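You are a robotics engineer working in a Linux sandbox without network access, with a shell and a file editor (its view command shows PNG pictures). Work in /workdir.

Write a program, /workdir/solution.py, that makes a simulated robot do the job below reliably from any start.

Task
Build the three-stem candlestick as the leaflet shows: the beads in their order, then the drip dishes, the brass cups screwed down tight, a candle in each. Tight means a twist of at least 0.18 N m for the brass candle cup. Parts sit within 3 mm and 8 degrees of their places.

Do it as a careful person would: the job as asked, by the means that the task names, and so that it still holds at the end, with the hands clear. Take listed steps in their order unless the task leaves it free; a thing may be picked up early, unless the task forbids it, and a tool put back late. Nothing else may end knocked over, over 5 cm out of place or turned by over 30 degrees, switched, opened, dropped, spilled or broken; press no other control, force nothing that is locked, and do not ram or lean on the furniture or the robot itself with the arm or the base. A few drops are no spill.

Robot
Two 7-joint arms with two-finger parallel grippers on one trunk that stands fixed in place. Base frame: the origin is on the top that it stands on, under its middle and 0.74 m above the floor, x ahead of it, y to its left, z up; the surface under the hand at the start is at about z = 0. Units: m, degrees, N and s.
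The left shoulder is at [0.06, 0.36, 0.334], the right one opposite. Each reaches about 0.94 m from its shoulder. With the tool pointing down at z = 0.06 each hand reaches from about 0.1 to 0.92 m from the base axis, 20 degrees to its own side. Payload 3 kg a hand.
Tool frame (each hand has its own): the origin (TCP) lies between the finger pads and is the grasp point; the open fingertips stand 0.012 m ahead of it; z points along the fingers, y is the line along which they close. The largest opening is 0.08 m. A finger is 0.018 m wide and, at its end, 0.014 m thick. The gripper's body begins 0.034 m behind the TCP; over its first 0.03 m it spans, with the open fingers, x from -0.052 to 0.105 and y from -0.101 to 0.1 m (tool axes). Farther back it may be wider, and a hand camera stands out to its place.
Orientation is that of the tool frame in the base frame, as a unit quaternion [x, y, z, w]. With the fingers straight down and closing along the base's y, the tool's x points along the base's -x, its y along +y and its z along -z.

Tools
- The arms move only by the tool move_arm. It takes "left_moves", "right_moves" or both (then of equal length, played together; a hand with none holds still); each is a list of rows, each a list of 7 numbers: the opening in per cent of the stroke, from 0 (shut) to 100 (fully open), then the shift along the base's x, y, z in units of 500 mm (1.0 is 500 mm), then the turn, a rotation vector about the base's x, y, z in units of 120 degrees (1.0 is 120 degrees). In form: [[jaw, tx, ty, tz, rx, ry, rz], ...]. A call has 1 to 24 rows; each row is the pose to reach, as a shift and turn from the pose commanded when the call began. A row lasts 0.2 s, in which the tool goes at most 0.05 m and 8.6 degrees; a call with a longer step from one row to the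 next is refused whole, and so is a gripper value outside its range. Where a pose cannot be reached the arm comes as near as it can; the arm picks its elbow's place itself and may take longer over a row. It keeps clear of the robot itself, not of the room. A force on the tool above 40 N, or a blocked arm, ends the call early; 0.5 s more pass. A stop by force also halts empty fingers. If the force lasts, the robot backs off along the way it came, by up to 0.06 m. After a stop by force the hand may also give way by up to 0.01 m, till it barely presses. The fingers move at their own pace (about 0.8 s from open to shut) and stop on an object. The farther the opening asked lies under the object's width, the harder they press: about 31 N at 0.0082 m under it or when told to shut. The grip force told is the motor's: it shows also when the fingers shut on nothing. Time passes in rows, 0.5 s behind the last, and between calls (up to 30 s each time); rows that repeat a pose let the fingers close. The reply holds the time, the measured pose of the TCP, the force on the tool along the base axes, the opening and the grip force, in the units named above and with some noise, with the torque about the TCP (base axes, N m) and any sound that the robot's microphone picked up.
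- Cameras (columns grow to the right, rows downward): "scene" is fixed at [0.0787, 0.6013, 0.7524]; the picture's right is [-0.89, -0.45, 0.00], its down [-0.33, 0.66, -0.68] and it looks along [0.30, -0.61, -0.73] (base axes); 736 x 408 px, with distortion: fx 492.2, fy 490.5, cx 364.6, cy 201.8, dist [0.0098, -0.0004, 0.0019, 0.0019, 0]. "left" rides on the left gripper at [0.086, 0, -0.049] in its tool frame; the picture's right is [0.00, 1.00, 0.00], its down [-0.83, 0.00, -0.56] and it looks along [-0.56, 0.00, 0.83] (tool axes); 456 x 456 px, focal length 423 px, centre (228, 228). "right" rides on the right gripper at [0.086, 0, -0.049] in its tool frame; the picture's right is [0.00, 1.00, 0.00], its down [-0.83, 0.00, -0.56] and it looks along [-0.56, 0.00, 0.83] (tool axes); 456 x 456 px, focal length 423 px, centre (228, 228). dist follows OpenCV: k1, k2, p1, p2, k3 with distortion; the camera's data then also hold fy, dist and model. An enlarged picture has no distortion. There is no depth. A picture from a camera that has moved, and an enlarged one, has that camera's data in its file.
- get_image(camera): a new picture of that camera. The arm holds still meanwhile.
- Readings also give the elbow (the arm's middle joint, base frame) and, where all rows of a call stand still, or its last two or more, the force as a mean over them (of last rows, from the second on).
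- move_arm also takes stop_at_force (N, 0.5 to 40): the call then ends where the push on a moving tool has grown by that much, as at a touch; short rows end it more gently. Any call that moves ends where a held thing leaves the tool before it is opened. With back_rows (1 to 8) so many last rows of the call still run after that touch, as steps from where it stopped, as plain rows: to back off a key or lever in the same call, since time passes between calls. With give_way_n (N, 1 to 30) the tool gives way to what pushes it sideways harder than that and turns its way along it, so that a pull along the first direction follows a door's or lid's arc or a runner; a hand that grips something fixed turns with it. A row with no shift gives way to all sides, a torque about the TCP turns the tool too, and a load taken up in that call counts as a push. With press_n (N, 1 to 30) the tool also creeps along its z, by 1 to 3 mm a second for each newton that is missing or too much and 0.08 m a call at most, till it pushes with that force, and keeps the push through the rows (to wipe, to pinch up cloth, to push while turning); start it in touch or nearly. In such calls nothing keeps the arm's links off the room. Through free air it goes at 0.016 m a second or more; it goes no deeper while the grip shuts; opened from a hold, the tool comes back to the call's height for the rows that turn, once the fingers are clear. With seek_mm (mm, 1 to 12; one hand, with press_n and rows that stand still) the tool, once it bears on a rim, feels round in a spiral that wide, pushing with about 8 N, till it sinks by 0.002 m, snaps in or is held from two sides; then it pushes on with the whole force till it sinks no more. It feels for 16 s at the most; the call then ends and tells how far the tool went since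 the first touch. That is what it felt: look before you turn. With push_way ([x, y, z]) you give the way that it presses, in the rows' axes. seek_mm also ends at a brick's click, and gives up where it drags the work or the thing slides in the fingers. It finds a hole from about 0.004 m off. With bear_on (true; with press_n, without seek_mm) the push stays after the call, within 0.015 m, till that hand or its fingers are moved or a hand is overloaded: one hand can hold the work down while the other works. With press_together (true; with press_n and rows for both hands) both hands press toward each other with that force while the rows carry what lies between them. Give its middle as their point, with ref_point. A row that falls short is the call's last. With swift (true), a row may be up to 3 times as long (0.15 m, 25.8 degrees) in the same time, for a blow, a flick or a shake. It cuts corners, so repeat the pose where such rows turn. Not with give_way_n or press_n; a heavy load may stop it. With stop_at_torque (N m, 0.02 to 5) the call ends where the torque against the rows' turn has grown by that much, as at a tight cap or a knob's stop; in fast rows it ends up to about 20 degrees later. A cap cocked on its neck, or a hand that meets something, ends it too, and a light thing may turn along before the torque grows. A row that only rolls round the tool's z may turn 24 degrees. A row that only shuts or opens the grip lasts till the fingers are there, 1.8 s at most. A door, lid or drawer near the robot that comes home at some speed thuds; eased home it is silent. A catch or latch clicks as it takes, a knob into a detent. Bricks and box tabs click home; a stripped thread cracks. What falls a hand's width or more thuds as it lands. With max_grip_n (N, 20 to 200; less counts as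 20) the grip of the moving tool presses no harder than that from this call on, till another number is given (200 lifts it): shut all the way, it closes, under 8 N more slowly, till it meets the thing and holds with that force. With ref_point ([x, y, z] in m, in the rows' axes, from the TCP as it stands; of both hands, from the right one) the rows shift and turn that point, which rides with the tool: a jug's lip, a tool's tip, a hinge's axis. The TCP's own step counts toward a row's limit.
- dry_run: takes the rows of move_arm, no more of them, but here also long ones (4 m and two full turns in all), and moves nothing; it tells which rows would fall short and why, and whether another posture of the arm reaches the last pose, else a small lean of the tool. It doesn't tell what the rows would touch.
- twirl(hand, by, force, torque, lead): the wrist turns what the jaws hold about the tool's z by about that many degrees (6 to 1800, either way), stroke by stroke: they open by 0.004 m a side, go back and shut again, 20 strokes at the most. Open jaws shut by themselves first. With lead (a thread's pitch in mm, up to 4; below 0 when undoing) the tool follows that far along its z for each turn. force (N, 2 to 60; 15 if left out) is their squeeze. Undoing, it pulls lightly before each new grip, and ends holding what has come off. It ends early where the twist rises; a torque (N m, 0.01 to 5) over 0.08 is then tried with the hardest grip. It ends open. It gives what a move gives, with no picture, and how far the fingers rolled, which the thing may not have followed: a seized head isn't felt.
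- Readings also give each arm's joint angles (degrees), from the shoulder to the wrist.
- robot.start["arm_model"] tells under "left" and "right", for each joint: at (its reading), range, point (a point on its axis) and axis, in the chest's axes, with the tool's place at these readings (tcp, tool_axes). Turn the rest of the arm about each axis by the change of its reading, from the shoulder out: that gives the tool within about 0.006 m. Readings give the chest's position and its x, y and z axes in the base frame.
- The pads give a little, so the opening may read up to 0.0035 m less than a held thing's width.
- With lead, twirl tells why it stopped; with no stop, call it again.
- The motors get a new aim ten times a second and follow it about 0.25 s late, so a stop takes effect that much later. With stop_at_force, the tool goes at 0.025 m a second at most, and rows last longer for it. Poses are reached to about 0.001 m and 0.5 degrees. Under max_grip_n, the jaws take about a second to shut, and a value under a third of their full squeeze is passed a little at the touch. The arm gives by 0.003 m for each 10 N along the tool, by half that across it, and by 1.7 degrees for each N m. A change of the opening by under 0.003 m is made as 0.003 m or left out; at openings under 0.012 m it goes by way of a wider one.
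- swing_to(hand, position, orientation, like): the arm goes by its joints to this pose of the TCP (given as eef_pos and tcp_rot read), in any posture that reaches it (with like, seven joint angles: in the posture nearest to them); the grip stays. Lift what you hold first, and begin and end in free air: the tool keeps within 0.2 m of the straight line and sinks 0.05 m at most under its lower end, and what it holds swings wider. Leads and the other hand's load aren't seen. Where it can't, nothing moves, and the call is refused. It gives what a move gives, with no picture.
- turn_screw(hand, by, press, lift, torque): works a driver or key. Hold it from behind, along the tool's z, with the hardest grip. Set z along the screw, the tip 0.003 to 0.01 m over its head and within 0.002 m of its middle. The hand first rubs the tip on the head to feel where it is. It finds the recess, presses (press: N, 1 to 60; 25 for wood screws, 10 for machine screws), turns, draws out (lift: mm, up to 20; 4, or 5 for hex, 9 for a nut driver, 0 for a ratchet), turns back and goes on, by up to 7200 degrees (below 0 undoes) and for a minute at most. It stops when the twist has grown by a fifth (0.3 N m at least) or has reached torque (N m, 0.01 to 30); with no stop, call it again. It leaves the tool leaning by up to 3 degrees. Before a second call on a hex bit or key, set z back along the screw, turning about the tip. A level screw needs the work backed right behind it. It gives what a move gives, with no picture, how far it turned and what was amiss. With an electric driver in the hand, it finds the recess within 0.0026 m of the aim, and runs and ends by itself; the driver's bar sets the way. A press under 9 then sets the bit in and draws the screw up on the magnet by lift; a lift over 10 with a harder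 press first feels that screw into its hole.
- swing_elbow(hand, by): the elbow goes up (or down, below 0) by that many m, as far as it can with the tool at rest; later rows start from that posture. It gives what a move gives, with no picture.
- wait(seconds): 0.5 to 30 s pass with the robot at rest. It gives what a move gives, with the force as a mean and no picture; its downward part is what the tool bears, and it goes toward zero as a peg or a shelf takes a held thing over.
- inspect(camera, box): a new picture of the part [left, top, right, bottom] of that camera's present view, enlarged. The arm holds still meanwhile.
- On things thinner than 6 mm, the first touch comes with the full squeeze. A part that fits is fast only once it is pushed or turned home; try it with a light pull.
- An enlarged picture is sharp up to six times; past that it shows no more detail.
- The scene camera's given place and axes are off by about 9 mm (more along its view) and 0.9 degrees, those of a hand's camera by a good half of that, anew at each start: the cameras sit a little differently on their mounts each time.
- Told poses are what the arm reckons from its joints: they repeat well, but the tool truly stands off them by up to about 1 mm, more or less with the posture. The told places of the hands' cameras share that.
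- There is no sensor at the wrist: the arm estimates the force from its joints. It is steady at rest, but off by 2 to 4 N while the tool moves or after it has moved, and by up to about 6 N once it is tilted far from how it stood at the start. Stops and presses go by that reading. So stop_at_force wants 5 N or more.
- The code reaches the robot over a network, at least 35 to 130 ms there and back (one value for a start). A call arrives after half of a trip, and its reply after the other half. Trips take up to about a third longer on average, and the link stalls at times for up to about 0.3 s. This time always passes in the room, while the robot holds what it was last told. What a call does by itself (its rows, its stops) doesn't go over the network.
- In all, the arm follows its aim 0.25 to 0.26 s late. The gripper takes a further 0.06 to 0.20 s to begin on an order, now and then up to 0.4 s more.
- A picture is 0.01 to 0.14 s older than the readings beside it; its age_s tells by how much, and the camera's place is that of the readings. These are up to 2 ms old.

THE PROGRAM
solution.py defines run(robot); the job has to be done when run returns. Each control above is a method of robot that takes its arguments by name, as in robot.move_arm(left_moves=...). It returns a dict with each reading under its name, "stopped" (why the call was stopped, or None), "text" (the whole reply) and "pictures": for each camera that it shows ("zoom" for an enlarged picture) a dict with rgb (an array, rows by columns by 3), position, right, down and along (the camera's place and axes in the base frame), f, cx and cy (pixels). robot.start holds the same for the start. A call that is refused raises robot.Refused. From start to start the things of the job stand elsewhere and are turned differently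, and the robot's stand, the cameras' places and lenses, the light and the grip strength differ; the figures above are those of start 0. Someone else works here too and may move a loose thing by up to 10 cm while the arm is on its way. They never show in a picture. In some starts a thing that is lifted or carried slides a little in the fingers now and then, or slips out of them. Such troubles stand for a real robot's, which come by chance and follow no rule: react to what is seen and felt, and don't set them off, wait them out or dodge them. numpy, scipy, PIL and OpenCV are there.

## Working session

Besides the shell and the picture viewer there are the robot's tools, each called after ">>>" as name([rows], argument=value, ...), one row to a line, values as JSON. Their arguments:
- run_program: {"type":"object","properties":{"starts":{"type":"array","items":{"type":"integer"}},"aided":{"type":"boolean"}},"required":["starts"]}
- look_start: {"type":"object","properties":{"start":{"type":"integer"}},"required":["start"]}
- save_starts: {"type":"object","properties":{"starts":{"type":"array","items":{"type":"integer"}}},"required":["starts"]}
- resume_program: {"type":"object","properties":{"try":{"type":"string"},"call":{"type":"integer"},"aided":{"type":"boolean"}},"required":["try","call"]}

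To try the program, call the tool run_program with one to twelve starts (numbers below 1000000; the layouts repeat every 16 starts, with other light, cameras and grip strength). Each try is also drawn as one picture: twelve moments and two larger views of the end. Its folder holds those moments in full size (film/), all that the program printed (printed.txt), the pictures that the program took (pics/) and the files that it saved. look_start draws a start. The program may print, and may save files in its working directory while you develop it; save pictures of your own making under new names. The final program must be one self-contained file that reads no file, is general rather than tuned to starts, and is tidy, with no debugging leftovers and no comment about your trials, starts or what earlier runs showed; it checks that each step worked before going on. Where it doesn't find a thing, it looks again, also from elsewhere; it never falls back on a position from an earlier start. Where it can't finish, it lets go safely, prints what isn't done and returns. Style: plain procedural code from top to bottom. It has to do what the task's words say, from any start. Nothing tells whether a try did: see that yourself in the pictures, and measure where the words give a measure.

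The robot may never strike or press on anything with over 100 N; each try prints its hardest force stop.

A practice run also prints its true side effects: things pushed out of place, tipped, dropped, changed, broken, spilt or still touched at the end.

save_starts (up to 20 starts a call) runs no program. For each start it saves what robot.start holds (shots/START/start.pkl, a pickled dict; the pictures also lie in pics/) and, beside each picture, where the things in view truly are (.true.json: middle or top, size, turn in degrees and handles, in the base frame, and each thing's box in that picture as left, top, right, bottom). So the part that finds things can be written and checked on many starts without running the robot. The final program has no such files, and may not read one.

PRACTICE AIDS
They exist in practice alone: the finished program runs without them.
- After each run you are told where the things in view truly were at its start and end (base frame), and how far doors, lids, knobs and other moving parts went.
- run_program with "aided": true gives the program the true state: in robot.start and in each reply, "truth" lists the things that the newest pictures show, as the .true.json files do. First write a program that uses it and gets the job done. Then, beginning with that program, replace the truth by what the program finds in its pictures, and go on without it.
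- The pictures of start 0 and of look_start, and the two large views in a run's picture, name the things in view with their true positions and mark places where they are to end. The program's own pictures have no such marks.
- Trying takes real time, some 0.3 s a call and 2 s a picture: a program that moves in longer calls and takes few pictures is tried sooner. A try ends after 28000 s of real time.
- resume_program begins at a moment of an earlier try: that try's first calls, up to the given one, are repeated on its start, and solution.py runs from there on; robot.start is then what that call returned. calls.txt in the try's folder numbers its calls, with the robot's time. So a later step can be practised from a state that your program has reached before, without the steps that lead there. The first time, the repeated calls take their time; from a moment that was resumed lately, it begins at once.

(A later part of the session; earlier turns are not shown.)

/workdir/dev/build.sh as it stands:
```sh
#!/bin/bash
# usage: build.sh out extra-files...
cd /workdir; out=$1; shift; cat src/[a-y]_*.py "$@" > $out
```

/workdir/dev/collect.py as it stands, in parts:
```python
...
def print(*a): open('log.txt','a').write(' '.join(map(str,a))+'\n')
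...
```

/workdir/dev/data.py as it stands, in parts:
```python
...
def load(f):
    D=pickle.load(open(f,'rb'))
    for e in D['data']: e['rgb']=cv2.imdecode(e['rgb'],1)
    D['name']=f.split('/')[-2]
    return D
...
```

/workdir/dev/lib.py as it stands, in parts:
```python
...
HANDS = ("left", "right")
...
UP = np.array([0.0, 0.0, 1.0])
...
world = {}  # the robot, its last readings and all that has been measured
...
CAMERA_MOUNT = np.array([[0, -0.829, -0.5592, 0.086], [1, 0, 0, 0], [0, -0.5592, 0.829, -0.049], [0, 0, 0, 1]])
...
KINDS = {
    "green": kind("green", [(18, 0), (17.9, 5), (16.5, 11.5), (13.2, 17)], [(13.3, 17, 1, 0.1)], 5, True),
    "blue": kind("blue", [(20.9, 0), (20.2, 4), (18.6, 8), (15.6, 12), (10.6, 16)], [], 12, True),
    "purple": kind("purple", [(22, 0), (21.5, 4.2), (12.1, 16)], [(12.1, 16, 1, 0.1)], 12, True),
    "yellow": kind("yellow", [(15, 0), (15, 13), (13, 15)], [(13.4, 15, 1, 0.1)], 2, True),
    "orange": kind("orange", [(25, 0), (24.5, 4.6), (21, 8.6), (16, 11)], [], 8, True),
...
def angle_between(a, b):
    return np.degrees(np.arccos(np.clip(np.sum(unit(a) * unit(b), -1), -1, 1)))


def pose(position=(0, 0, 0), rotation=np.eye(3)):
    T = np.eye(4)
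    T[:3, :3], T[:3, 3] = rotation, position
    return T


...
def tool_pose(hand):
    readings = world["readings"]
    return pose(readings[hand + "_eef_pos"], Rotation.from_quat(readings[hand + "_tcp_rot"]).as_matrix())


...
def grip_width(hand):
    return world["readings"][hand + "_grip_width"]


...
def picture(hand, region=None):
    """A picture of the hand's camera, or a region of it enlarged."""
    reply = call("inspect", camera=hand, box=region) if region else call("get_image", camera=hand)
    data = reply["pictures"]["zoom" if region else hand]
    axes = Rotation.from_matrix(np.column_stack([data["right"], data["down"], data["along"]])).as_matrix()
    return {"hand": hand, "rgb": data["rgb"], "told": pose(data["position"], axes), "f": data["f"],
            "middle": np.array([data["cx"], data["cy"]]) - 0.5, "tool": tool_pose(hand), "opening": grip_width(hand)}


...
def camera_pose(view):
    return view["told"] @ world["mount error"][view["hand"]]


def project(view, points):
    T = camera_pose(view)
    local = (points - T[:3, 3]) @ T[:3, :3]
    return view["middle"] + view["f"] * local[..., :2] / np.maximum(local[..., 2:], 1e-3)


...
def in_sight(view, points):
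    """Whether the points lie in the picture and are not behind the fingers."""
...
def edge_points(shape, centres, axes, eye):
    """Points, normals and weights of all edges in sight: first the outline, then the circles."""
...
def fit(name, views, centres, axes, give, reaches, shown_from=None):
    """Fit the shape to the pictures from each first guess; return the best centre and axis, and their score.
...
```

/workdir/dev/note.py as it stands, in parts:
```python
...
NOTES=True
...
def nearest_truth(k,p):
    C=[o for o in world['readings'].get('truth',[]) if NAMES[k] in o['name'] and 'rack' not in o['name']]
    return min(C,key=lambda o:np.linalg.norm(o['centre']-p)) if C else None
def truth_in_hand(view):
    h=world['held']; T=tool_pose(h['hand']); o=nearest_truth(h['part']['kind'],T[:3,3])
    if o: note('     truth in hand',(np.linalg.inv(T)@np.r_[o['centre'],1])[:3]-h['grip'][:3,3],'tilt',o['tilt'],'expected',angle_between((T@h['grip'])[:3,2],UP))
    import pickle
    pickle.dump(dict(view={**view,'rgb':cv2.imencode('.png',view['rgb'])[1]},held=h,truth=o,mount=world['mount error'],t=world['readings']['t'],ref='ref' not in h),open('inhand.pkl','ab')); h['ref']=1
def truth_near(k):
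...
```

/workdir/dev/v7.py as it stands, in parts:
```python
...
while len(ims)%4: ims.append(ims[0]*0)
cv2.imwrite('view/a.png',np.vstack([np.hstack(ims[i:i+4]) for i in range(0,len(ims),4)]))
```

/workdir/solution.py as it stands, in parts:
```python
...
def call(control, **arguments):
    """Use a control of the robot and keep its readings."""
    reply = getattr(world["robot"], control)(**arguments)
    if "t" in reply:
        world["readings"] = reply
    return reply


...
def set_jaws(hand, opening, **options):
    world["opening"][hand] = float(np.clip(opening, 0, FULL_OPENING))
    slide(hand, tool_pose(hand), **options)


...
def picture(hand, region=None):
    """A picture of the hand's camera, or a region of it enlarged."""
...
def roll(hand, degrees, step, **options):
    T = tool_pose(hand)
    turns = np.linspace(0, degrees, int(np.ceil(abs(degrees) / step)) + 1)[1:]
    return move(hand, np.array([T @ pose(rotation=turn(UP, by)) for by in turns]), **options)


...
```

```bash
cd /workdir && ls runs/020_start1 runs/020_start1/pics | head -30; cat > dev/t11.py <<'E'
import pickle,sys,numpy as np,cv2
exec(open('dev/lib.py').read())
np.set_printoptions(precision=1,suppress=True,linewidth=200)
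def loadall(f):
    L=[];h=open(f,'rb')
    while True:
        try: L.append(pickle.load(h))
        except EOFError: return L
if __name__=='__main__':
  L=loadall(sys.argv[1])
  for h in HANDS: M=L[-1]['mount'][h]; print(h,M[:3,3]*1000,Rotation.from_matrix(M[:3,:3]).as_rotvec(degrees=True)*10)
  for e in L:
    v=e['view']; T=v['tool']; C=np.linalg.inv(T)@v['told']
    d=np.array(e['truth']['centre'])-(T@e['held']['grip'])[:3,3]
    print(v['hand'][0],e['held']['part']['kind'].ljust(7),int(e['t']),'yaw',int(np.degrees(np.arctan2(-T[1,0],-T[0,0]))),'cam',C[:3,3]*1000,Rotation.from_matrix(CAMERA_MOUNT[:3,:3].T@C[:3,:3]).as_rotvec(degrees=True)*10,'base',d*1000,'tool',d@T[:3,:3]*1000)
E
python3 dev/t11.py runs/020_start1/inhand.pkl; sed -n 1,60p runs/020_start1/calls.txt | cut -c1-150
```

```text
runs/020_start1:
calls.txt
film
film.png
inhand.pkl
pics
printed.txt
solution.py

runs/020_start1/pics:
000_left.json
000_left.png
000_right.json
000_right.png
000_scene.json
000_scene.png
006_left.json
006_left.png
007_zoom.json
007_zoom.png
008_zoom.json
008_zoom.png
009_zoom.json
009_zoom.png
013_left.json
013_left.png
016_left.json
016_left.png
020_left.json
020_left.png
left [-1.   0.6 -4.9] [ 0.2 -2.2  1.6]
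right [-2.3 -0.5 -5.7] [-2.5  2.5  2.4]
l green   281 yaw -140 cam [ 84.2  -0.1 -49.2] [-2.1  0.9 -0.1] base [1.8 1.4 0.4] tool [ 2.3  0.1 -0.4]
l green   287 yaw -120 cam [ 84.4  -0.9 -49.7] [-2.7  1.5  0.4] base [1.1 1.9 0.4] tool [ 2.2 -0.  -0.4]
l green   310 yaw -149 cam [ 84.6   0.1 -49.6] [-1.5 -0.1 -0.6] base [ 1.6  1.2 -0.1] tool [ 2.  -0.3  0.1]
l green   315 yaw -150 cam [ 84.5   0.3 -49.7] [-1.4  0.2  0.1] base [1.7 0.7 0.4] tool [ 1.8  0.2 -0.4]
l purple  338 yaw -140 cam [ 84.5  -0.4 -49.2] [-2.2  1.4  0.3] base [ 1.2  1.7 -0.3] tool [ 2.  -0.5  0.3]
l purple  346 yaw -159 cam [ 84.5   0.1 -49.5] [-1.8  1.4 -0.6] base [ 1.9  0.9 -0.2] tool [ 2.1 -0.2  0.2]
l blue    372 yaw 0 cam [ 87.7  -0.6 -49.6] [-3.2 -1.1  0. ] base [0.5 0.1 0.3] tool [-0.5  0.1 -0.3]
l blue    380 yaw -119 cam [ 84.6  -0.5 -49.5] [-2.3  0.5  1.1] base [ 0.1 -0.2  0.7] tool [-0.1  0.2 -0.7]
l blue    392 yaw -80 cam [ 85.2  -1.4 -49.6] [-2.   0.6  0.6] base [-0.  -0.9  0.3] tool [-0.9 -0.2 -0.3]
l blue    455 yaw -89 cam [ 85.2  -1.5 -49.5] [-2.9  0.8  0.2] base [-0.1  1.3 -0.2] tool [ 1.3 -0.1  0.2]
l blue    460 yaw -119 cam [ 84.5  -0.7 -49.6] [-1.5  0.5  0.4] base [ 0.3  1.3 -0.2] tool [ 1.3 -0.4  0.2]
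l blue    482 yaw -30 cam [ 86.7  -1.5 -49.8] [-2.8  0.  -0.7] base [-0.8  0.2 -0.3] tool [ 0.8 -0.2  0.3]
r blue    550 yaw -20 cam [ 85.6   0.3 -49.4] [-3.1  1.4 -0.4] base [-1.3  0.6 -0.2] tool [1.4 0.2 0.2]
r blue    559 yaw 150 cam [ 86.7  -0.4 -49.5] [-1.3 -1.  -0.2] base [ 0.1 -0.2 -0.1] tool [0.2 0.1 0.1]
r blue    571 yaw 139 cam [ 86.   -0.7 -49.6] [-1.8 -0.2 -1.1] base [-0.2  0.1  0.7] tool [-0.2  0.  -0.7]
l blue    724 yaw -99 cam [ 84.9  -1.1 -49.5] [-2.1  0.8  0.4] base [-0.3  2.2  0.3] tool [ 2.1 -0.7 -0.3]
l blue    732 yaw -150 cam [ 84.4   0.1 -49.7] [-0.8  1.1  0.4] base [1.4 0.8 0.6] tool [ 1.6  0.  -0.6]
l yellow  756 yaw 119 cam [ 86.4   1.6 -49.6] [-0.5 -0.1 -1. ] base [0.1 0.1 0.4] tool [-0.  -0.1 -0.4]
l yellow  762 yaw -160 cam [ 84.2   0.5 -49.7] [-0.6  0.   0.2] base [-0.4  0.1  0.1] tool [-0.4 -0.2 -0.1]
l yellow  773 yaw -119 cam [ 84.4  -1.2 -49.7] [-1.4  1.  -0.5] base [-0.7 -0.   0.9] tool [-0.4 -0.6 -0.9]
l yellow  853 yaw -109 cam [ 84.9  -0.7 -49.5] [-2.2  0.4  1.1] base [1.1 2.  0.6] tool [ 2.3  0.4 -0.6]
l yellow  860 yaw -159 cam [ 84.3   0.4 -49.7] [-1.   0.3  0.4] base [2.1 0.9 0.2] tool [ 2.3 -0.1 -0.2]
l orange  884 yaw -170 cam [ 84.4   0.5 -49.8] [-0.6  1.1 -0.1] base [ 0.3 -0.2  0.2] tool [ 0.3  0.2 -0.2]
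l orange  891 yaw -159 cam [ 84.5   0.2 -49.6] [-2.4  1.2 -0.2] base [ 0.2 -0.2  0.2] tool [ 0.1  0.3 -0.2]
l orange  902 yaw -120 cam [ 84.6  -0.5 -49.4] [-1.6  0.3  0.7] base [ 0.2  0.2 -0.3] tool [0.3 0.1 0.3]
l orange  965 yaw -109 cam [ 84.9  -1.4 -49.3] [-2.8  1.6 -0.2] base [-0.3  0.9  0.3] tool [ 0.8 -0.6 -0.3]
l orange  972 yaw -159 cam [ 84.4   0.4 -50. ] [-0.9  1.   0.5] base [ 0.9 -0.1  0.6] tool [ 0.8  0.4 -0.6]
l dish    996 yaw -29 cam [ 87.   -1.4 -49.8] [-3.7  0.9 -0.8] base [-0.7  0.7  0.7] tool [ 1.   0.3 -0.7]
l dish    1004 yaw -120 cam [ 84.7  -1.  -49.6] [-1.5  1.2 -0.8] base [0.7 0.4 0.9] tool [ 0.7  0.4 -0.9]
l dish    1024 yaw 150 cam [ 84.9   1.8 -49.6] [-0.9 -0.4 -0.1] base [ 0.2 -0.2 -0.2] tool [0.3 0.1 0.2]
l dish    1030 yaw -149 cam [ 84.5   0.2 -49.3] [-2.1  1.2  1.1] base [ 0.6  0.5 -0. ] tool [ 0.8 -0.2  0. ]
l dish    1049 yaw -179 cam [ 84.5   0.8 -49.3] [-1.8  0.5  0.1] base [ 1.2  0.  -0.1] tool [ 1.2 -0.   0.1]
l dish    1056 yaw -159 cam [ 84.4   0.1 -50. ] [-1.4  0.9 -0.6] base [0.9 0.5 0.3] tool [ 1.  -0.2 -0.3]
l cup     1079 yaw 68 cam [ 86.8   1.1 -50.1] [-1.8 -0.7 -1.2] base [0.1 0.2 1. ] tool [-0.6  0.  -0.8]
l cup     1093 yaw 39 cam [ 87.2  -0.  -47.7] [-2.  -0.8  0. ] base [-0.7 -0.5 -1.1] tool [-0.5  0.1  1.3]
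r cup     1132 yaw 79 cam [ 85.7  -0.7 -49.4] [-2.3 -0.9 -1. ] base [0.2 0.3 0.1] tool [-0.4 -0.2 -0.1]
r cup     1138 yaw -10 cam [ 85.5   0.4 -49.8] [-2.5  0.3 -0.3] base [0.2 0.2 0.5] tool [-0.1  0.2 -0.5]
r cup     1149 yaw 119 cam [ 86.   -0.8 -49.6] [-1.4  0.1 -0.6] base [-0.6  0.5  0.3] tool [-0.7  0.3 -0.3]
r cup     1205 yaw 120 cam [ 86.2  -0.5 -49.7] [-1.   0.1 -0.4] base [-0.1  0.5  0.1] tool [-0.5 -0.2 -0.1]
r cup     1214 yaw -10 cam [ 85.3   0.5 -49.4] [-3.2 -0.3 -0. ] base [0.8 0.1 0.3] tool [-0.8  0.2 -0.3]
r cup     1351 yaw 39 cam [ 86.   -0.3 -49.9] [-3.  -1.7  0.1] base [-0.3 -0.3  0.3] tool [ 0.5 -0.1  0.1]
r cup     1361 yaw 160 cam [ 85.7  -0.  -49.9] [-1.2  0.5  0.6] base [ 0.4 -0.5  0.3] tool [ 0.2  0.4 -0.6]
l cup     1400 yaw -109 cam [ 84.5  -1.3 -49.7] [-1.6  0.9  0.4] base [ 0.4  1.5 -0.1] tool [ 1.5 -0.1  0.1]
l cup     1407 yaw -9 cam [ 87.   -1.1 -49.7] [-2.6 -0.   0.2] base [-1.9  0.5 -0.2] tool [2.  0.2 0.2]
l cup     1416 yaw 0 cam [ 87.5  -1.  -49.7] [-3.1  0.  -0.1] base [-1.4  0.  -0.7] tool [1.4 0.  0.7]
r cup     1482 yaw 90 cam [ 85.9  -0.8 -49.8] [-1.3 -0.  -1.1] base [-0.6  0.6  0.8] tool [-0.6  0.6 -0.8]
r cup     1489 yaw 79 cam [ 85.5  -0.3 -49.7] [-1.4 -0.8 -1.8] base [-0.3  1.2  0.6] tool [-1.1  0.6 -0.6]
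1 2.1 s swing_to
2 5.3 s move_arm
3 7.4 s swing_to
4 8.4 s wait
5 8.5 s get_image
6 8.7 s inspect
7 8.9 s inspect
8 9.1 s inspect
9 10.3 s swing_to
10 11.3 s wait
11 11.4 s get_image
12 13.3 s swing_to
13 14.3 s wait
14 14.4 s get_image
15 17.6 s move_arm
16 18.6 s wait
17 18.7 s get_image
18 21.2 s move_arm
19 22.9 s swing_to
20 23.9 s wait
21 24.0 s get_image
22 26.6 s swing_to
23 27.6 s wait
24 27.7 s get_image
25 32.9 s swing_to
26 34.0 s wait
27 34.1 s get_image
28 34.1 s inspect
29 34.4 s inspect
30 34.6 s inspect
31 38.8 s swing_to
32 39.8 s wait
33 39.9 s get_image
34 40.0 s inspect
35 40.3 s inspect
36 40.5 s inspect
37 43.5 s swing_to
38 44.5 s wait
39 44.6 s get_image
40 44.7 s inspect
41 45.0 s inspect
42 45.2 s inspect
43 53.3 s swing_to
44 54.3 s wait
45 54.4 s get_image
46 54.5 s inspect
47 54.7 s inspect
48 54.9 s inspect
49 60.3 s swing_to
50 61.4 s wait
51 61.4 s get_image
52 61.5 s inspect
53 61.8 s inspect
54 62.0 s inspect
55 75.3 s swing_to
56 78.5 s move_arm
57 81.7 s move_arm
58 83.7 s swing_to
59 84.7 s wait
60 84.8 s get_image
```

```bash
cd /workdir && cat > dev/t12.py <<'E'
import pickle,sys,numpy as np,cv2
exec(open('dev/lib.py').read())
np.set_printoptions(precision=2,suppress=True,linewidth=200)
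for n in range(16):
    S=pickle.load(open(f'shots/{n}/start.pkl','rb')); world['readings']=S; o=[]
    for h in HANDS:
        d=S['pictures'][h]; T=tool_pose(h); R=np.column_stack([d['right'],d['down'],d['along']])
        o+=[(np.linalg.inv(T)@np.r_[d['position'],1])[:3]*1000,Rotation.from_matrix(CAMERA_MOUNT[:3,:3].T@T[:3,:3].T@R).as_rotvec(degrees=True)]
    print(n,*o)
print(d['position'],d['right'],d['down'],S['right_eef_pos'],S['right_tcp_rot'],{k:v for k,v in d.items() if k!='rgb'})
E
python3 dev/t12.py; cat runs/020_start1/pics/013_left.json
```

```text
0 [ 86.1   -1.25 -49.03] [-0.16  0.06  0.01] [ 85.8    0.47 -49.1 ] [-0.18  0.03  0.01]
1 [ 87.4  -0.9 -49.6] [-0.35 -0.02 -0.06] [ 85.6   0.1 -49.5] [-0.34 -0.   -0.06]
2 [ 86.9    1.57 -49.7 ] [-0.19  0.01  0.06] [ 86.    -0.43 -49.5 ] [-0.24  0.02  0.07]
3 [ 85.    -0.23 -49.13] [-0.18 -0.03  0.08] [ 86.2   0.2 -49.4] [-0.14 -0.01  0.09]
4 [ 85.5    0.77 -49.2 ] [-0.25  0.03  0.08] [ 86.4   -0.23 -49.13] [-0.26  0.05  0.  ]
5 [ 84.9  -0.5 -49.3] [-0.25 -0.    0.08] [ 86.2    0.07 -49.45] [-0.17 -0.03  0.07]
6 [ 84.6   0.1 -49.7] [-0.14  0.02 -0.04] [ 86.4    0.1  -49.77] [-0.15  0.02  0.05]
7 [ 84.4   1.  -49.5] [-0.24  0.06  0.11] [ 86.6  -0.3 -49.5] [-0.2   0.02  0.08]
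8 [ 83.6   0.7 -47.1] [-0.31 -0.05  0.05] [ 86.1  -0.2 -49.6] [-0.31 -0.02  0.1 ]
9 [ 86.4   1.6 -49.3] [-0.16 -0.07 -0.07] [ 85.9  -0.6 -49.5] [-0.15 -0.08 -0.03]
10 [ 85.5   -1.73 -49.9 ] [-0.25 -0.08  0.07] [ 85.9   0.5 -49.8] [-0.18 -0.03  0.03]
11 [ 86.5    1.07 -49.3 ] [-0.18 -0.07  0.  ] [ 86.1   -0.27 -49.27] [-0.14 -0.1  -0.06]
12 [ 86.5   0.9 -49.5] [-0.14  0.01 -0.11] [ 86.   -0.3 -49.6] [-0.19 -0.01 -0.06]
13 [ 86.9  -0.2 -49.6] [-0.22  0.01  0.06] [ 85.6    0.   -49.33] [-0.29  0.    0.05]
14 [ 87.4    0.27 -49.5 ] [-0.07  0.06  0.01] [ 85.6  -0.4 -49.4] [-0.15  0.06 -0.04]
15 [ 87.4    0.1  -49.07] [-0.2  -0.08  0.03] [ 85.5   -0.03 -49.5 ] [-0.19 -0.13  0.07]
[0.4  0.01 0.32] [ 0.  1. -0.] [0.83 0.   0.56] [0.4851, 0.0057, 0.2748] [-0.001, 1.0, 0.0, 0.0] {'position': array([0.4 , 0.01, 0.32]), 'right': array([ 0.,  1., -0.]), 'down': array([0.83, 0.  , 0.56]), 'along': array([ 0.56, -0.  , -0.83]), 'f': 422.7, 'cx': 228.0, 'cy': 228.0, 'age_s': 0.047}
{"position": [0.3784, -0.0013, 0.5307], "right": [-0.3442, 0.9388, -0.0014], "down": [0.9388, 0.3442, 0.0052], "along": [0.0054, 0.0004, -1.0], "f": 422.7, "cx": 228.0, "cy": 228.0, "age_s": 0.048}
```

```bash
cd /workdir && python3 - <<'E'
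def sub(f,a,b):
    s=open(f).read(); assert a in s,(f,a); open(f,'w').write(s.replace(a,b,1))
sub('src/f_view.py','''    return {"hand": hand, "rgb": data["rgb"], "told": pose(data["position"], axes), "f": data["f"],
            "middle": np.array([data["cx"], data["cy"]]) - 0.5, "tool": tool_pose(hand), "opening": grip_width(hand)}''','''    tool = tool_pose(hand)
    return {"hand": hand, "rgb": data["rgb"], "told": pose((tool @ CAMERA_MOUNT)[:3, 3], axes), "f": data["f"],
            "middle": np.array([data["cx"], data["cy"]]) - 0.5, "tool": tool, "opening": grip_width(hand)}''')
E
dev/build.sh dev/lib.py dev/note.py; cat > dev/t13.py <<'E'
import pickle,sys,numpy as np,cv2
exec(open('dev/lib.py').read()); NOTES=False
np.set_printoptions(precision=1,suppress=True,linewidth=200)
def loadall(f):
    L=[];h=open(f,'rb')
    while True:
        try: L.append(pickle.load(h))
        except EOFError: return L
ims=[]
for e in loadall(sys.argv[1]):
    v=e['view']; v['rgb']=cv2.imdecode(v['rgb'],1); T=v['tool']; v['told'][:3,3]=(T@CAMERA_MOUNT)[:3,3]; world['mount error']=e['mount']
    name=e['held']['part']['kind']; was=T@e['held']['grip']
    shifts = np.array([(x, 0, z) for x in (-0.006, 0, 0.006) for z in (-0.004, 0, 0.005, 0.01)]) @ T[:3, :3].T
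    turning = 0.3 if name in ("cup", "candle", "dish") else 0.03
    c,a,s=fit(name,[v],was[:3,3]+shifts,was[:3,2],(.01,.01,.01,turning),(4,2,1),-1)
    print(v['hand'][0],name.ljust(7),int(e['t']),'fit',(c-was[:3,3])@T[:3,:3]*1000,'err',(c-e['truth']['centre'])@T[:3,:3]*1000,'tilt %.1f'%angle_between(a,UP),e['truth']['tilt'],'%.2f'%s)
    im=v['rgb'][...,::-1].copy()
    P,N,W=edge_points(KINDS[name],c[None],a[None],camera_pose(v)[:3,3])
    for p,w,o in zip(project(v,P[0]),W[0],in_sight(v,P[0])):
        if w>0: cv2.circle(im,tuple(int(x) for x in (p*8).round()),10,(0,0,255) if o else (255,255,0),-1,cv2.LINE_AA,3)
    if not e['ref']: ims.append(cv2.putText(im[120:],str(int(e['t'])),(5,20),0,.7,(255,255,255),2))
ims=ims[::max(1,len(ims)//15)][:20]
while len(ims)%4: ims.append(ims[0]*0)
cv2.imwrite('view/a.png',np.vstack([np.hstack(ims[i:i+4]) for i in range(0,len(ims),4)]))
E
python3 dev/t13.py runs/020_start1/inhand.pkl
```

```text
l green   281 fit [ 3.4  0.1 -2. ] err [ 1.1  0.1 -1.6] tilt 0.3 0 0.35
l green   287 fit [ 2.7  0.3 -1.3] err [ 0.5  0.3 -0.9] tilt 0.2 0 0.46
l green   310 fit [ 3.4  0.2 -1.2] err [ 1.4  0.4 -1.3] tilt 0.2 0 0.40
l green   315 fit [ 3.2  0.  -1.1] err [ 1.4 -0.2 -0.7] tilt 0.2 0 0.39
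l purple  338 fit [ 2.4  0.3 -0.1] err [ 0.4  0.8 -0.4] tilt 0.1 0 0.44
l purple  346 fit [1.9 0.2 0.2] err [-0.2  0.4 -0. ] tilt 0.3 0 0.41
l blue    372 fit [ 2.7 -0.  -4.6] err [ 3.2 -0.1 -4.3] tilt 0.3 0 0.32
l blue    380 fit [ 0.1  0.2 -1.2] err [ 0.2  0.  -0.5] tilt 0.2 0 0.32
l blue    392 fit [-0.2  0.2 -1. ] err [ 0.7  0.4 -0.7] tilt 0.3 2 0.39
l blue    455 fit [ 2.   0.4 -1.6] err [ 0.7  0.5 -1.8] tilt 0.1 0 0.35
l blue    460 fit [ 1.5  0.1 -0.6] err [ 0.2  0.5 -0.8] tilt 0.1 0 0.32
l blue    482 fit [ 1.   0.1 -0.5] err [ 0.2  0.3 -0.8] tilt 0.1 0 0.33
r blue    550 fit [1.4 0.9 0. ] err [ 0.   0.7 -0.2] tilt 0.4 0 0.32
r blue    559 fit [ 2.1  0.3 -1.3] err [ 1.9  0.2 -1.4] tilt 0.1 4 0.19
r blue    571 fit [-0.6  0.8  0.2] err [-0.4  0.7  0.9] tilt 0.1 4 0.12
l blue    724 fit [ 2.3  0.2 -1.5] err [ 0.2  0.8 -1.2] tilt 0.4 0 0.34
l blue    732 fit [ 1.8  0.1 -0.5] err [0.2 0.1 0.1] tilt 0.3 0 0.35
l yellow  756 fit [ 0.7  0.2 -0.8] err [ 0.7  0.3 -0.4] tilt 0.2 0 0.48
l yellow  762 fit [ 0.2  0.1 -0.5] err [ 0.5  0.3 -0.4] tilt 0.3 1 0.55
l yellow  773 fit [ 0.9  0.1 -1.2] err [ 1.2  0.8 -0.3] tilt 0.3 0 0.61
l yellow  853 fit [ 3.1  0.1 -1.4] err [ 0.8 -0.3 -0.8] tilt 0.1 0 0.63
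l yellow  860 fit [ 2.1  0.2 -0.3] err [-0.2  0.3 -0.1] tilt 0.1 0 0.59
l orange  884 fit [ 1.8  0.2 -0.7] err [ 1.5 -0.1 -0.5] tilt 0.2 0 0.61
l orange  891 fit [ 0.7  0.2 -0.5] err [ 0.6 -0.1 -0.3] tilt 0.3 0 0.62
l orange  902 fit [ 1.1 -0.  -0.4] err [ 0.8 -0.1 -0.7] tilt 0.2 0 0.60
l orange  965 fit [ 1.8  0.3 -0.9] err [ 1.   0.9 -0.6] tilt 0.1 0 0.61
l orange  972 fit [ 1.3  0.1 -0.4] err [ 0.5 -0.3  0.2] tilt 0.2 0 0.62
l dish    996 fit [-0.1  0.2 -0.2] err [-1.1 -0.   0.5] tilt 0.2 0 0.88
l dish    1004 fit [0.  0.3 0.2] err [-0.7 -0.1  1.1] tilt 0.4 0 0.87
l dish    1024 fit [ 0.5 -0.1  0.8] err [ 0.2 -0.2  0.6] tilt 0.4 0 0.78
l dish    1030 fit [0.7 0.1 0.5] err [-0.1  0.3  0.5] tilt 0.3 0 0.77
l dish    1049 fit [0.7 0.1 0.5] err [-0.5  0.1  0.4] tilt 0.4 0 0.68
l dish    1056 fit [0.7 0.2 0.6] err [-0.4  0.4  1. ] tilt 0.7 0 0.75
l cup     1079 fit [-0.1 -0.6 -1.1] err [ 0.5 -0.6 -0.4] tilt 91.5 90 1.05
l cup     1093 fit [-0.6 -0.   1.2] err [-0.1 -0.1 -0.1] tilt 6.5 8 1.14
r cup     1132 fit [-0.8  0.4  0.6] err [-0.4  0.6  0.7] tilt 0.9 0 0.48
r cup     1138 fit [-2.   1.2  1.7] err [-1.8  1.   2.2] tilt 2.7 0 0.58
r cup     1149 fit [-1.1  0.7  1.1] err [-0.4  0.3  1.4] tilt 1.0 0 0.49
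r cup     1205 fit [-0.5  0.8  0.9] err [0.  0.9 1. ] tilt 1.2 0 0.53
r cup     1214 fit [-2.4  0.8  2.3] err [-1.6  0.6  2.6] tilt 3.0 0 0.51
r cup     1351 fit [-0.9  0.4  2.7] err [-1.5  0.5  2.6] tilt 91.7 90 0.35
r cup     1361 fit [-2.6  0.8  4.5] err [-2.9  0.5  5.1] tilt 3.0 2 0.37
l cup     1400 fit [0.6 0.3 0.8] err [-0.9  0.4  0.7] tilt 0.6 0 0.52
l cup     1407 fit [ 0.4 -0.3  0.9] err [-1.6 -0.5  0.7] tilt 1.8 0 0.51
l cup     1416 fit [0.4 0.3 0.7] err [-0.9  0.3  0. ] tilt 1.4 0 0.56
r cup     1482 fit [-0.7  1.2 -1. ] err [-0.1  0.6 -0.2] tilt 2.0 0 0.53
r cup     1489 fit [-0.7  1.1 -0.1] err [0.4 0.6 0.5] tilt 1.5 0 0.52
```

View /workdir/view/a.png

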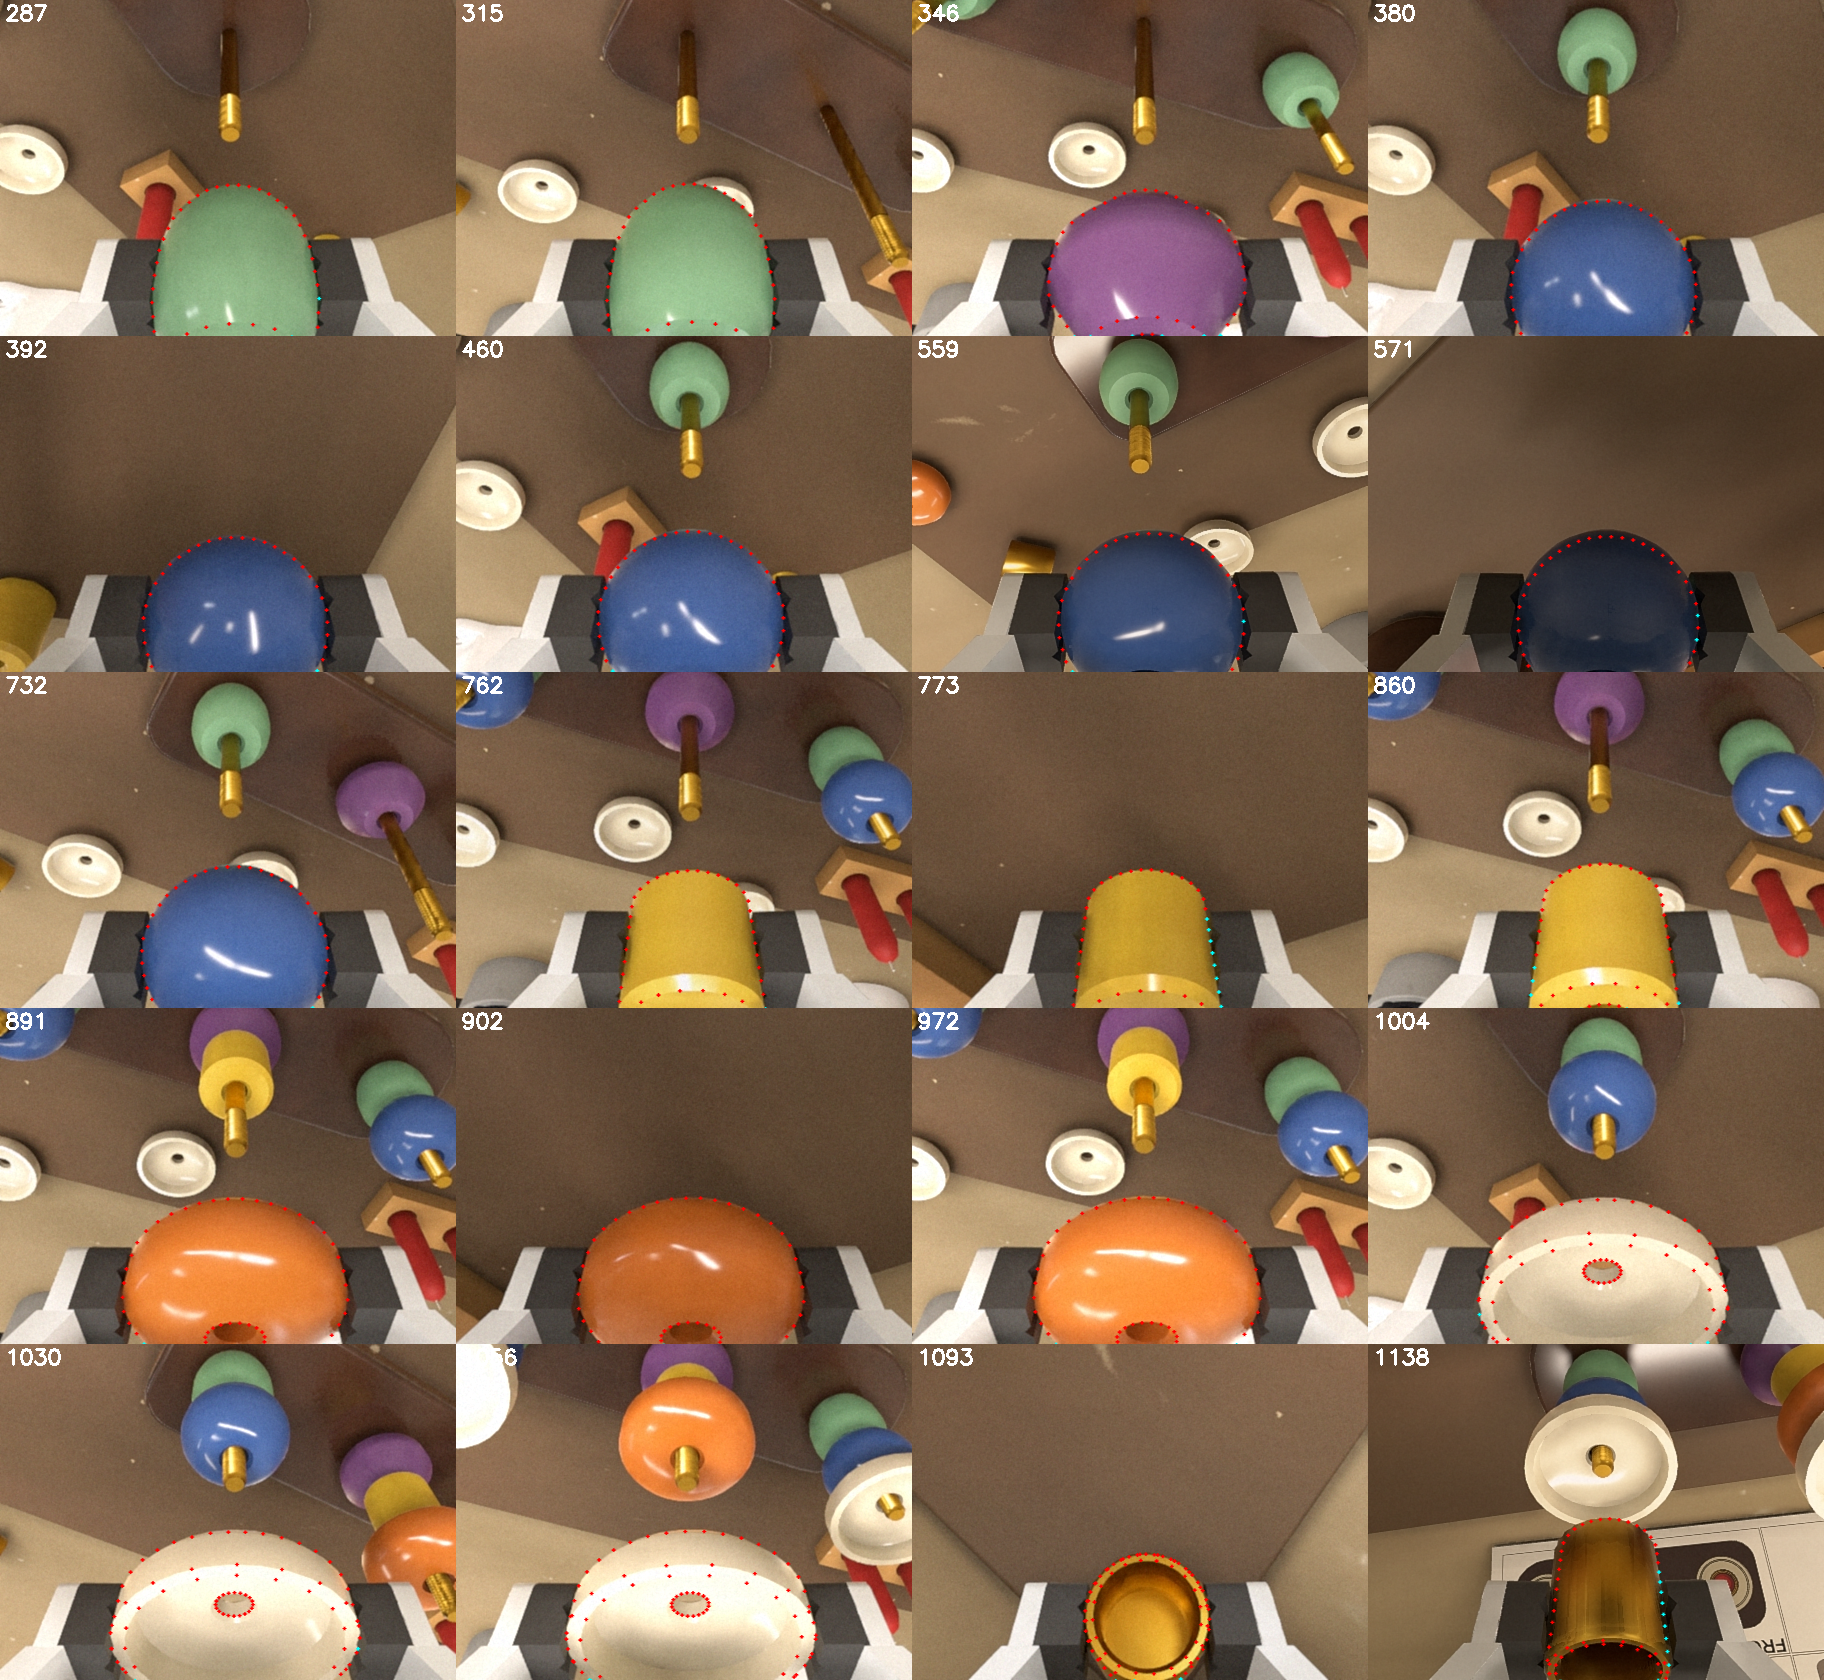

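```bash
cd /workdir && grep -n -B3 -A2 twirl runs/020_start1/calls.txt; cat > dev/exp4.py <<'E'

def run(robot):
    world.update({"robot": robot, "readings": robot.start, "held": None, "working hand":"right","opening": dict.fromkeys(HANDS, .04)})
    h='right'
    def log(tag):
        r=call('wait',seconds=.5); c=nearest_truth('cup',tool_pose(h)[:3,3]); b=[o for o in r['truth'] if 'base' in o['name']]
        print(tag,'t',r['t'],'q7 %.1f'%r[h+'_joint angles'][6],'yaw %.1f'%np.degrees(np.arctan2(*(-tool_pose(h)[1::-1,0]))),'Tz %.3f'%r[h+'_wrist_torque'][2],r[h+'_wrist_force'],r[h+'_eef_pos'],r[h+'_grip_width'],r[h+'_grip_force'],'cup',c and (c['centre'],c['yaw']),'base',b and (b[0]['centre'],b[0]['yaw']))
    picture(h)
    log('start')
    for k in range(3):
        r=call('twirl',hand=h,by=700,force=15,lead=1.25); print(r['text'][-90:].replace('\n',' | ')); log('twirl')
        if r['stopped']: break
    set_jaws(h,.04)
    roll(h,-60,20); log('back')
    for k in range(4): roll(h,4,2); log('free')
    set_jaws(h,0,max_grip_n=200); log('shut')
    for k in range(12): roll(h,4,2); log('tighten')
    for k in range(16): roll(h,-4,2); log('loosen')
    for k in range(16): roll(h,4,2); log('tighten')
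E
python3 - <<'E'
s=open('/workdir/dev/build.sh').read(); print(s)
E
dev/build.sh solution.py dev/note.py dev/exp4.py
```

```text
924-924 1215.9 s move_arm
925-925 1217.6 s move_arm
926-926 1219.2 s move_arm
927:927 1288.5 s twirl
928:928 1322.9 s twirl
929-929 1324.2 s move_arm
930-930 1325.2 s move_arm
--
1058-1058 1491.2 s move_arm
1059-1059 1493.0 s move_arm
1060-1060 1495.7 s move_arm
1061:1061 1557.7 s twirl
1062:1062 1601.7 s twirl
1063-1063 1603.0 s move_arm
1064-1064 1603.9 s move_arm
#!/bin/bash
# usage: build.sh out extra-files...
cd /workdir; out=$1; shift; cat src/[a-y]_*.py "$@" > $out
```

>>> resume_program(try="020_start1", call=927, aided=true)

```text
start 1: the program ran to its end; ended at 1444 s after 105 calls; force stops 0; side effects: candle cup is still touched; picture: runs/021_start1/film.png
truly, at the start (base frame, m): green barrel bead middle [0.438, 0.246, 0.029], turned 26.0 degrees; blue round bead middle [0.483, -0.094, 0.028], turned -102.0 degrees; drip dish middle [0.222, 0.067, 0.02], turned -174.0 degrees; purple spindle bead middle [0.392, 0.132, 0.028], turned -95.0 degrees; yellow drum bead middle [0.352, -0.355, 0.027], turned 81.0 degrees; orange disc bead middle [0.375, 0.22, 0.023], turned -90.0 degrees; drip dish middle [0.27, -0.05, 0.02], turned -90.0 degrees; green barrel bead middle [0.376, -0.243, 0.029], turned 7.0 degrees; blue round bead middle [0.485, 0.054, 0.028], turned -79.0 degrees; drip dish middle [0.217, -0.157, 0.02], turned 162.0 degrees; red candle middle [0.28, -0.225, 0.053], turned -90.0 degrees; red candle middle [0.28, -0.275, 0.053], turned -90.0 degrees; red candle middle [0.28, -0.325, 0.053], turned -90.0 degrees; brass candle cup middle [0.171, 0.13, 0.014], turned 68.0 degrees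; brass candle cup middle [0.281, 0.195, 0.026], turned -138.0 degrees; brass candle cup middle [0.23, 0.202, 0.026], turned 178.0 degrees
truly, at the end (base frame, m): green barrel bead middle [0.386, 0.04, 0.059], turned 25.0 degrees; blue round bead middle [0.384, -0.14, 0.092], turned 147.0 degrees; drip dish middle [0.386, 0.039, 0.116], turned -115.0 degrees; drip dish middle [0.385, -0.141, 0.116], turned 175.0 degrees; green barrel bead middle [0.385, -0.14, 0.059], turned 27.0 degrees; drip dish middle [0.385, -0.05, 0.134], turned -179.0 degrees; brass candle cup middle [0.384, -0.14, 0.131], turned -104.0 degrees; brass candle cup middle [0.283, 0.193, 0.026], turned -50.0 degrees; brass candle cup middle [0.23, 0.205, 0.026], turned 96.0 degrees; candlestick base middle [0.385, -0.05, 0.076], turned -90.0 degrees; candlestick board middle [0.355, -0.05, 0.014], turned -90.0 degrees; candlestick leaflet middle [0.636, -0.047, 0.133], turned -92.0 degrees
 -0.14, 0.131], -102.0) base []
loosen t 1411.2 q7 -124.8 yaw 157.6 Tz -0.190 [1.2, -5.2, 3.6] [0.3848, -0.1403, 0.1409] 0.0274 22.1 cup ([0.384, -0.14, 0.131], -102.0) base []
tighten t 1413.3 q7 -121.6 yaw 154.2 Tz 0.190 [1.9, -4.8, 1.2] [0.3844, -0.1401, 0.141] 0.0277 21.6 cup ([0.384, -0.14, 0.131], -102.0) base []
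tighten t 1415.3 q7 -116.8 yaw 150.0 Tz 0.040 [-1.1, -5.0, 3.4] [0.384, -0.1398, 0.1409] 0.0277 21.4 cup ([0.384, -0.14, 0.131], -102.0) base []
tighten t 1417.4 q7 -113.1 yaw 146.1 Tz 0.030 [-1.4, -5.4, 2.4] [0.3839, -0.1397, 0.1409] 0.0277 22.0 cup ([0.384, -0.14, 0.131], -102.0) base []
tighten t 1419.5 q7 -109.3 yaw 141.9 Tz -0.040 [-2.6, -6.4, 2.5] [0.3836, -0.1396, 0.1408] 0.0274 22.1 cup ([0.384, -0.14, 0.131], -102.0) base []
tighten t 1421.5 q7 -105.2 yaw 138.3 Tz 0.210 [-4.2, -0.5, 2.1] [0.3836, -0.1395, 0.1409] 0.0277 22.5 cup ([0.384, -0.14, 0.131], -103.0) base []
tighten t 1423.6 q7 -100.8 yaw 133.9 Tz 0.150 [-2.5, 1.7, -0.4] [0.3836, -0.1394, 0.1408] 0.0277 21.6 cup ([0.384, -0.14, 0.131], -103.0) base []
tighten t 1425.6 q7 -97.7 yaw 130.2 Tz 0.140 [-1.1, -0.8, -0.5] [0.3837, -0.1394, 0.1408] 0.0277 21.9 cup ([0.384, -0.14, 0.131], -103.0) base []
tighten t 1427.6 q7 -93.1 yaw 125.9 Tz -0.010 [-1.8, -1.0, 1.4] [0.3838, -0.1395, 0.1409] 0.0277 21.5 cup ([0.384, -0.14, 0.131], -103.0) base []
tighten t 1429.6 q7 -89.1 yaw 122.1 Tz 0.020 [-3.3, -0.7, 1.4] [0.3837, -0.1393, 0.1409] 0.0277 21.7 cup ([0.384, -0.14, 0.131], -103.0) base []
tighten t 1431.6 q7 -85.0 yaw 118.2 Tz 0.090 [-3.6, -4.1, 4.5] [0.3838, -0.1394, 0.1409] 0.0277 21.7 cup ([0.384, -0.14, 0.131], -103.0) base []
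tighten t 1433.7 q7 -81.6 yaw 114.2 Tz -0.080 [-0.3, -3.1, 1.3] [0.3839, -0.1394, 0.1408] 0.0277 22.1 cup ([0.384, -0.14, 0.131], -103.0) base []
tighten t 1435.7 q7 -77.5 yaw 110.1 Tz -0.020 [-2.2, 0.5, 0.9] [0.3839, -0.1392, 0.1409] 0.0277 21.9 cup ([0.384, -0.14, 0.131], -103.0) base []
tighten t 1437.7 q7 -73.6 yaw 106.3 Tz -0.010 [-0.9, -0.7, -0.2] [0.3841, -0.1397, 0.1408] 0.0277 21.4 cup ([0.384, -0.14, 0.131], -104.0) base []
tighten t 1439.8 q7 -69.5 yaw 102.3 Tz 0.090 [-2.7, 1.4, 1.0] [0.3841, -0.139, 0.1409] 0.0277 21.9 cup ([0.384, -0.14, 0.131], -104.0) base []
tighten t 1441.8 q7 -65.7 yaw 98.3 Tz 0.180 [-0.4, -3.6, 2.5] [0.3843, -0.1397, 0.141] 0.0277 21.9 cup ([0.384, -0.14, 0.131], -104.0) base []
tighten t 1443.8 q7 -61.5 yaw 94.2 Tz 0.050 [-0.2, -0.2, 1.1] [0.3843, -0.1389, 0.141] 0.0277 22.2 cup ([0.384, -0.14, 0.131], -104.0) base []
```

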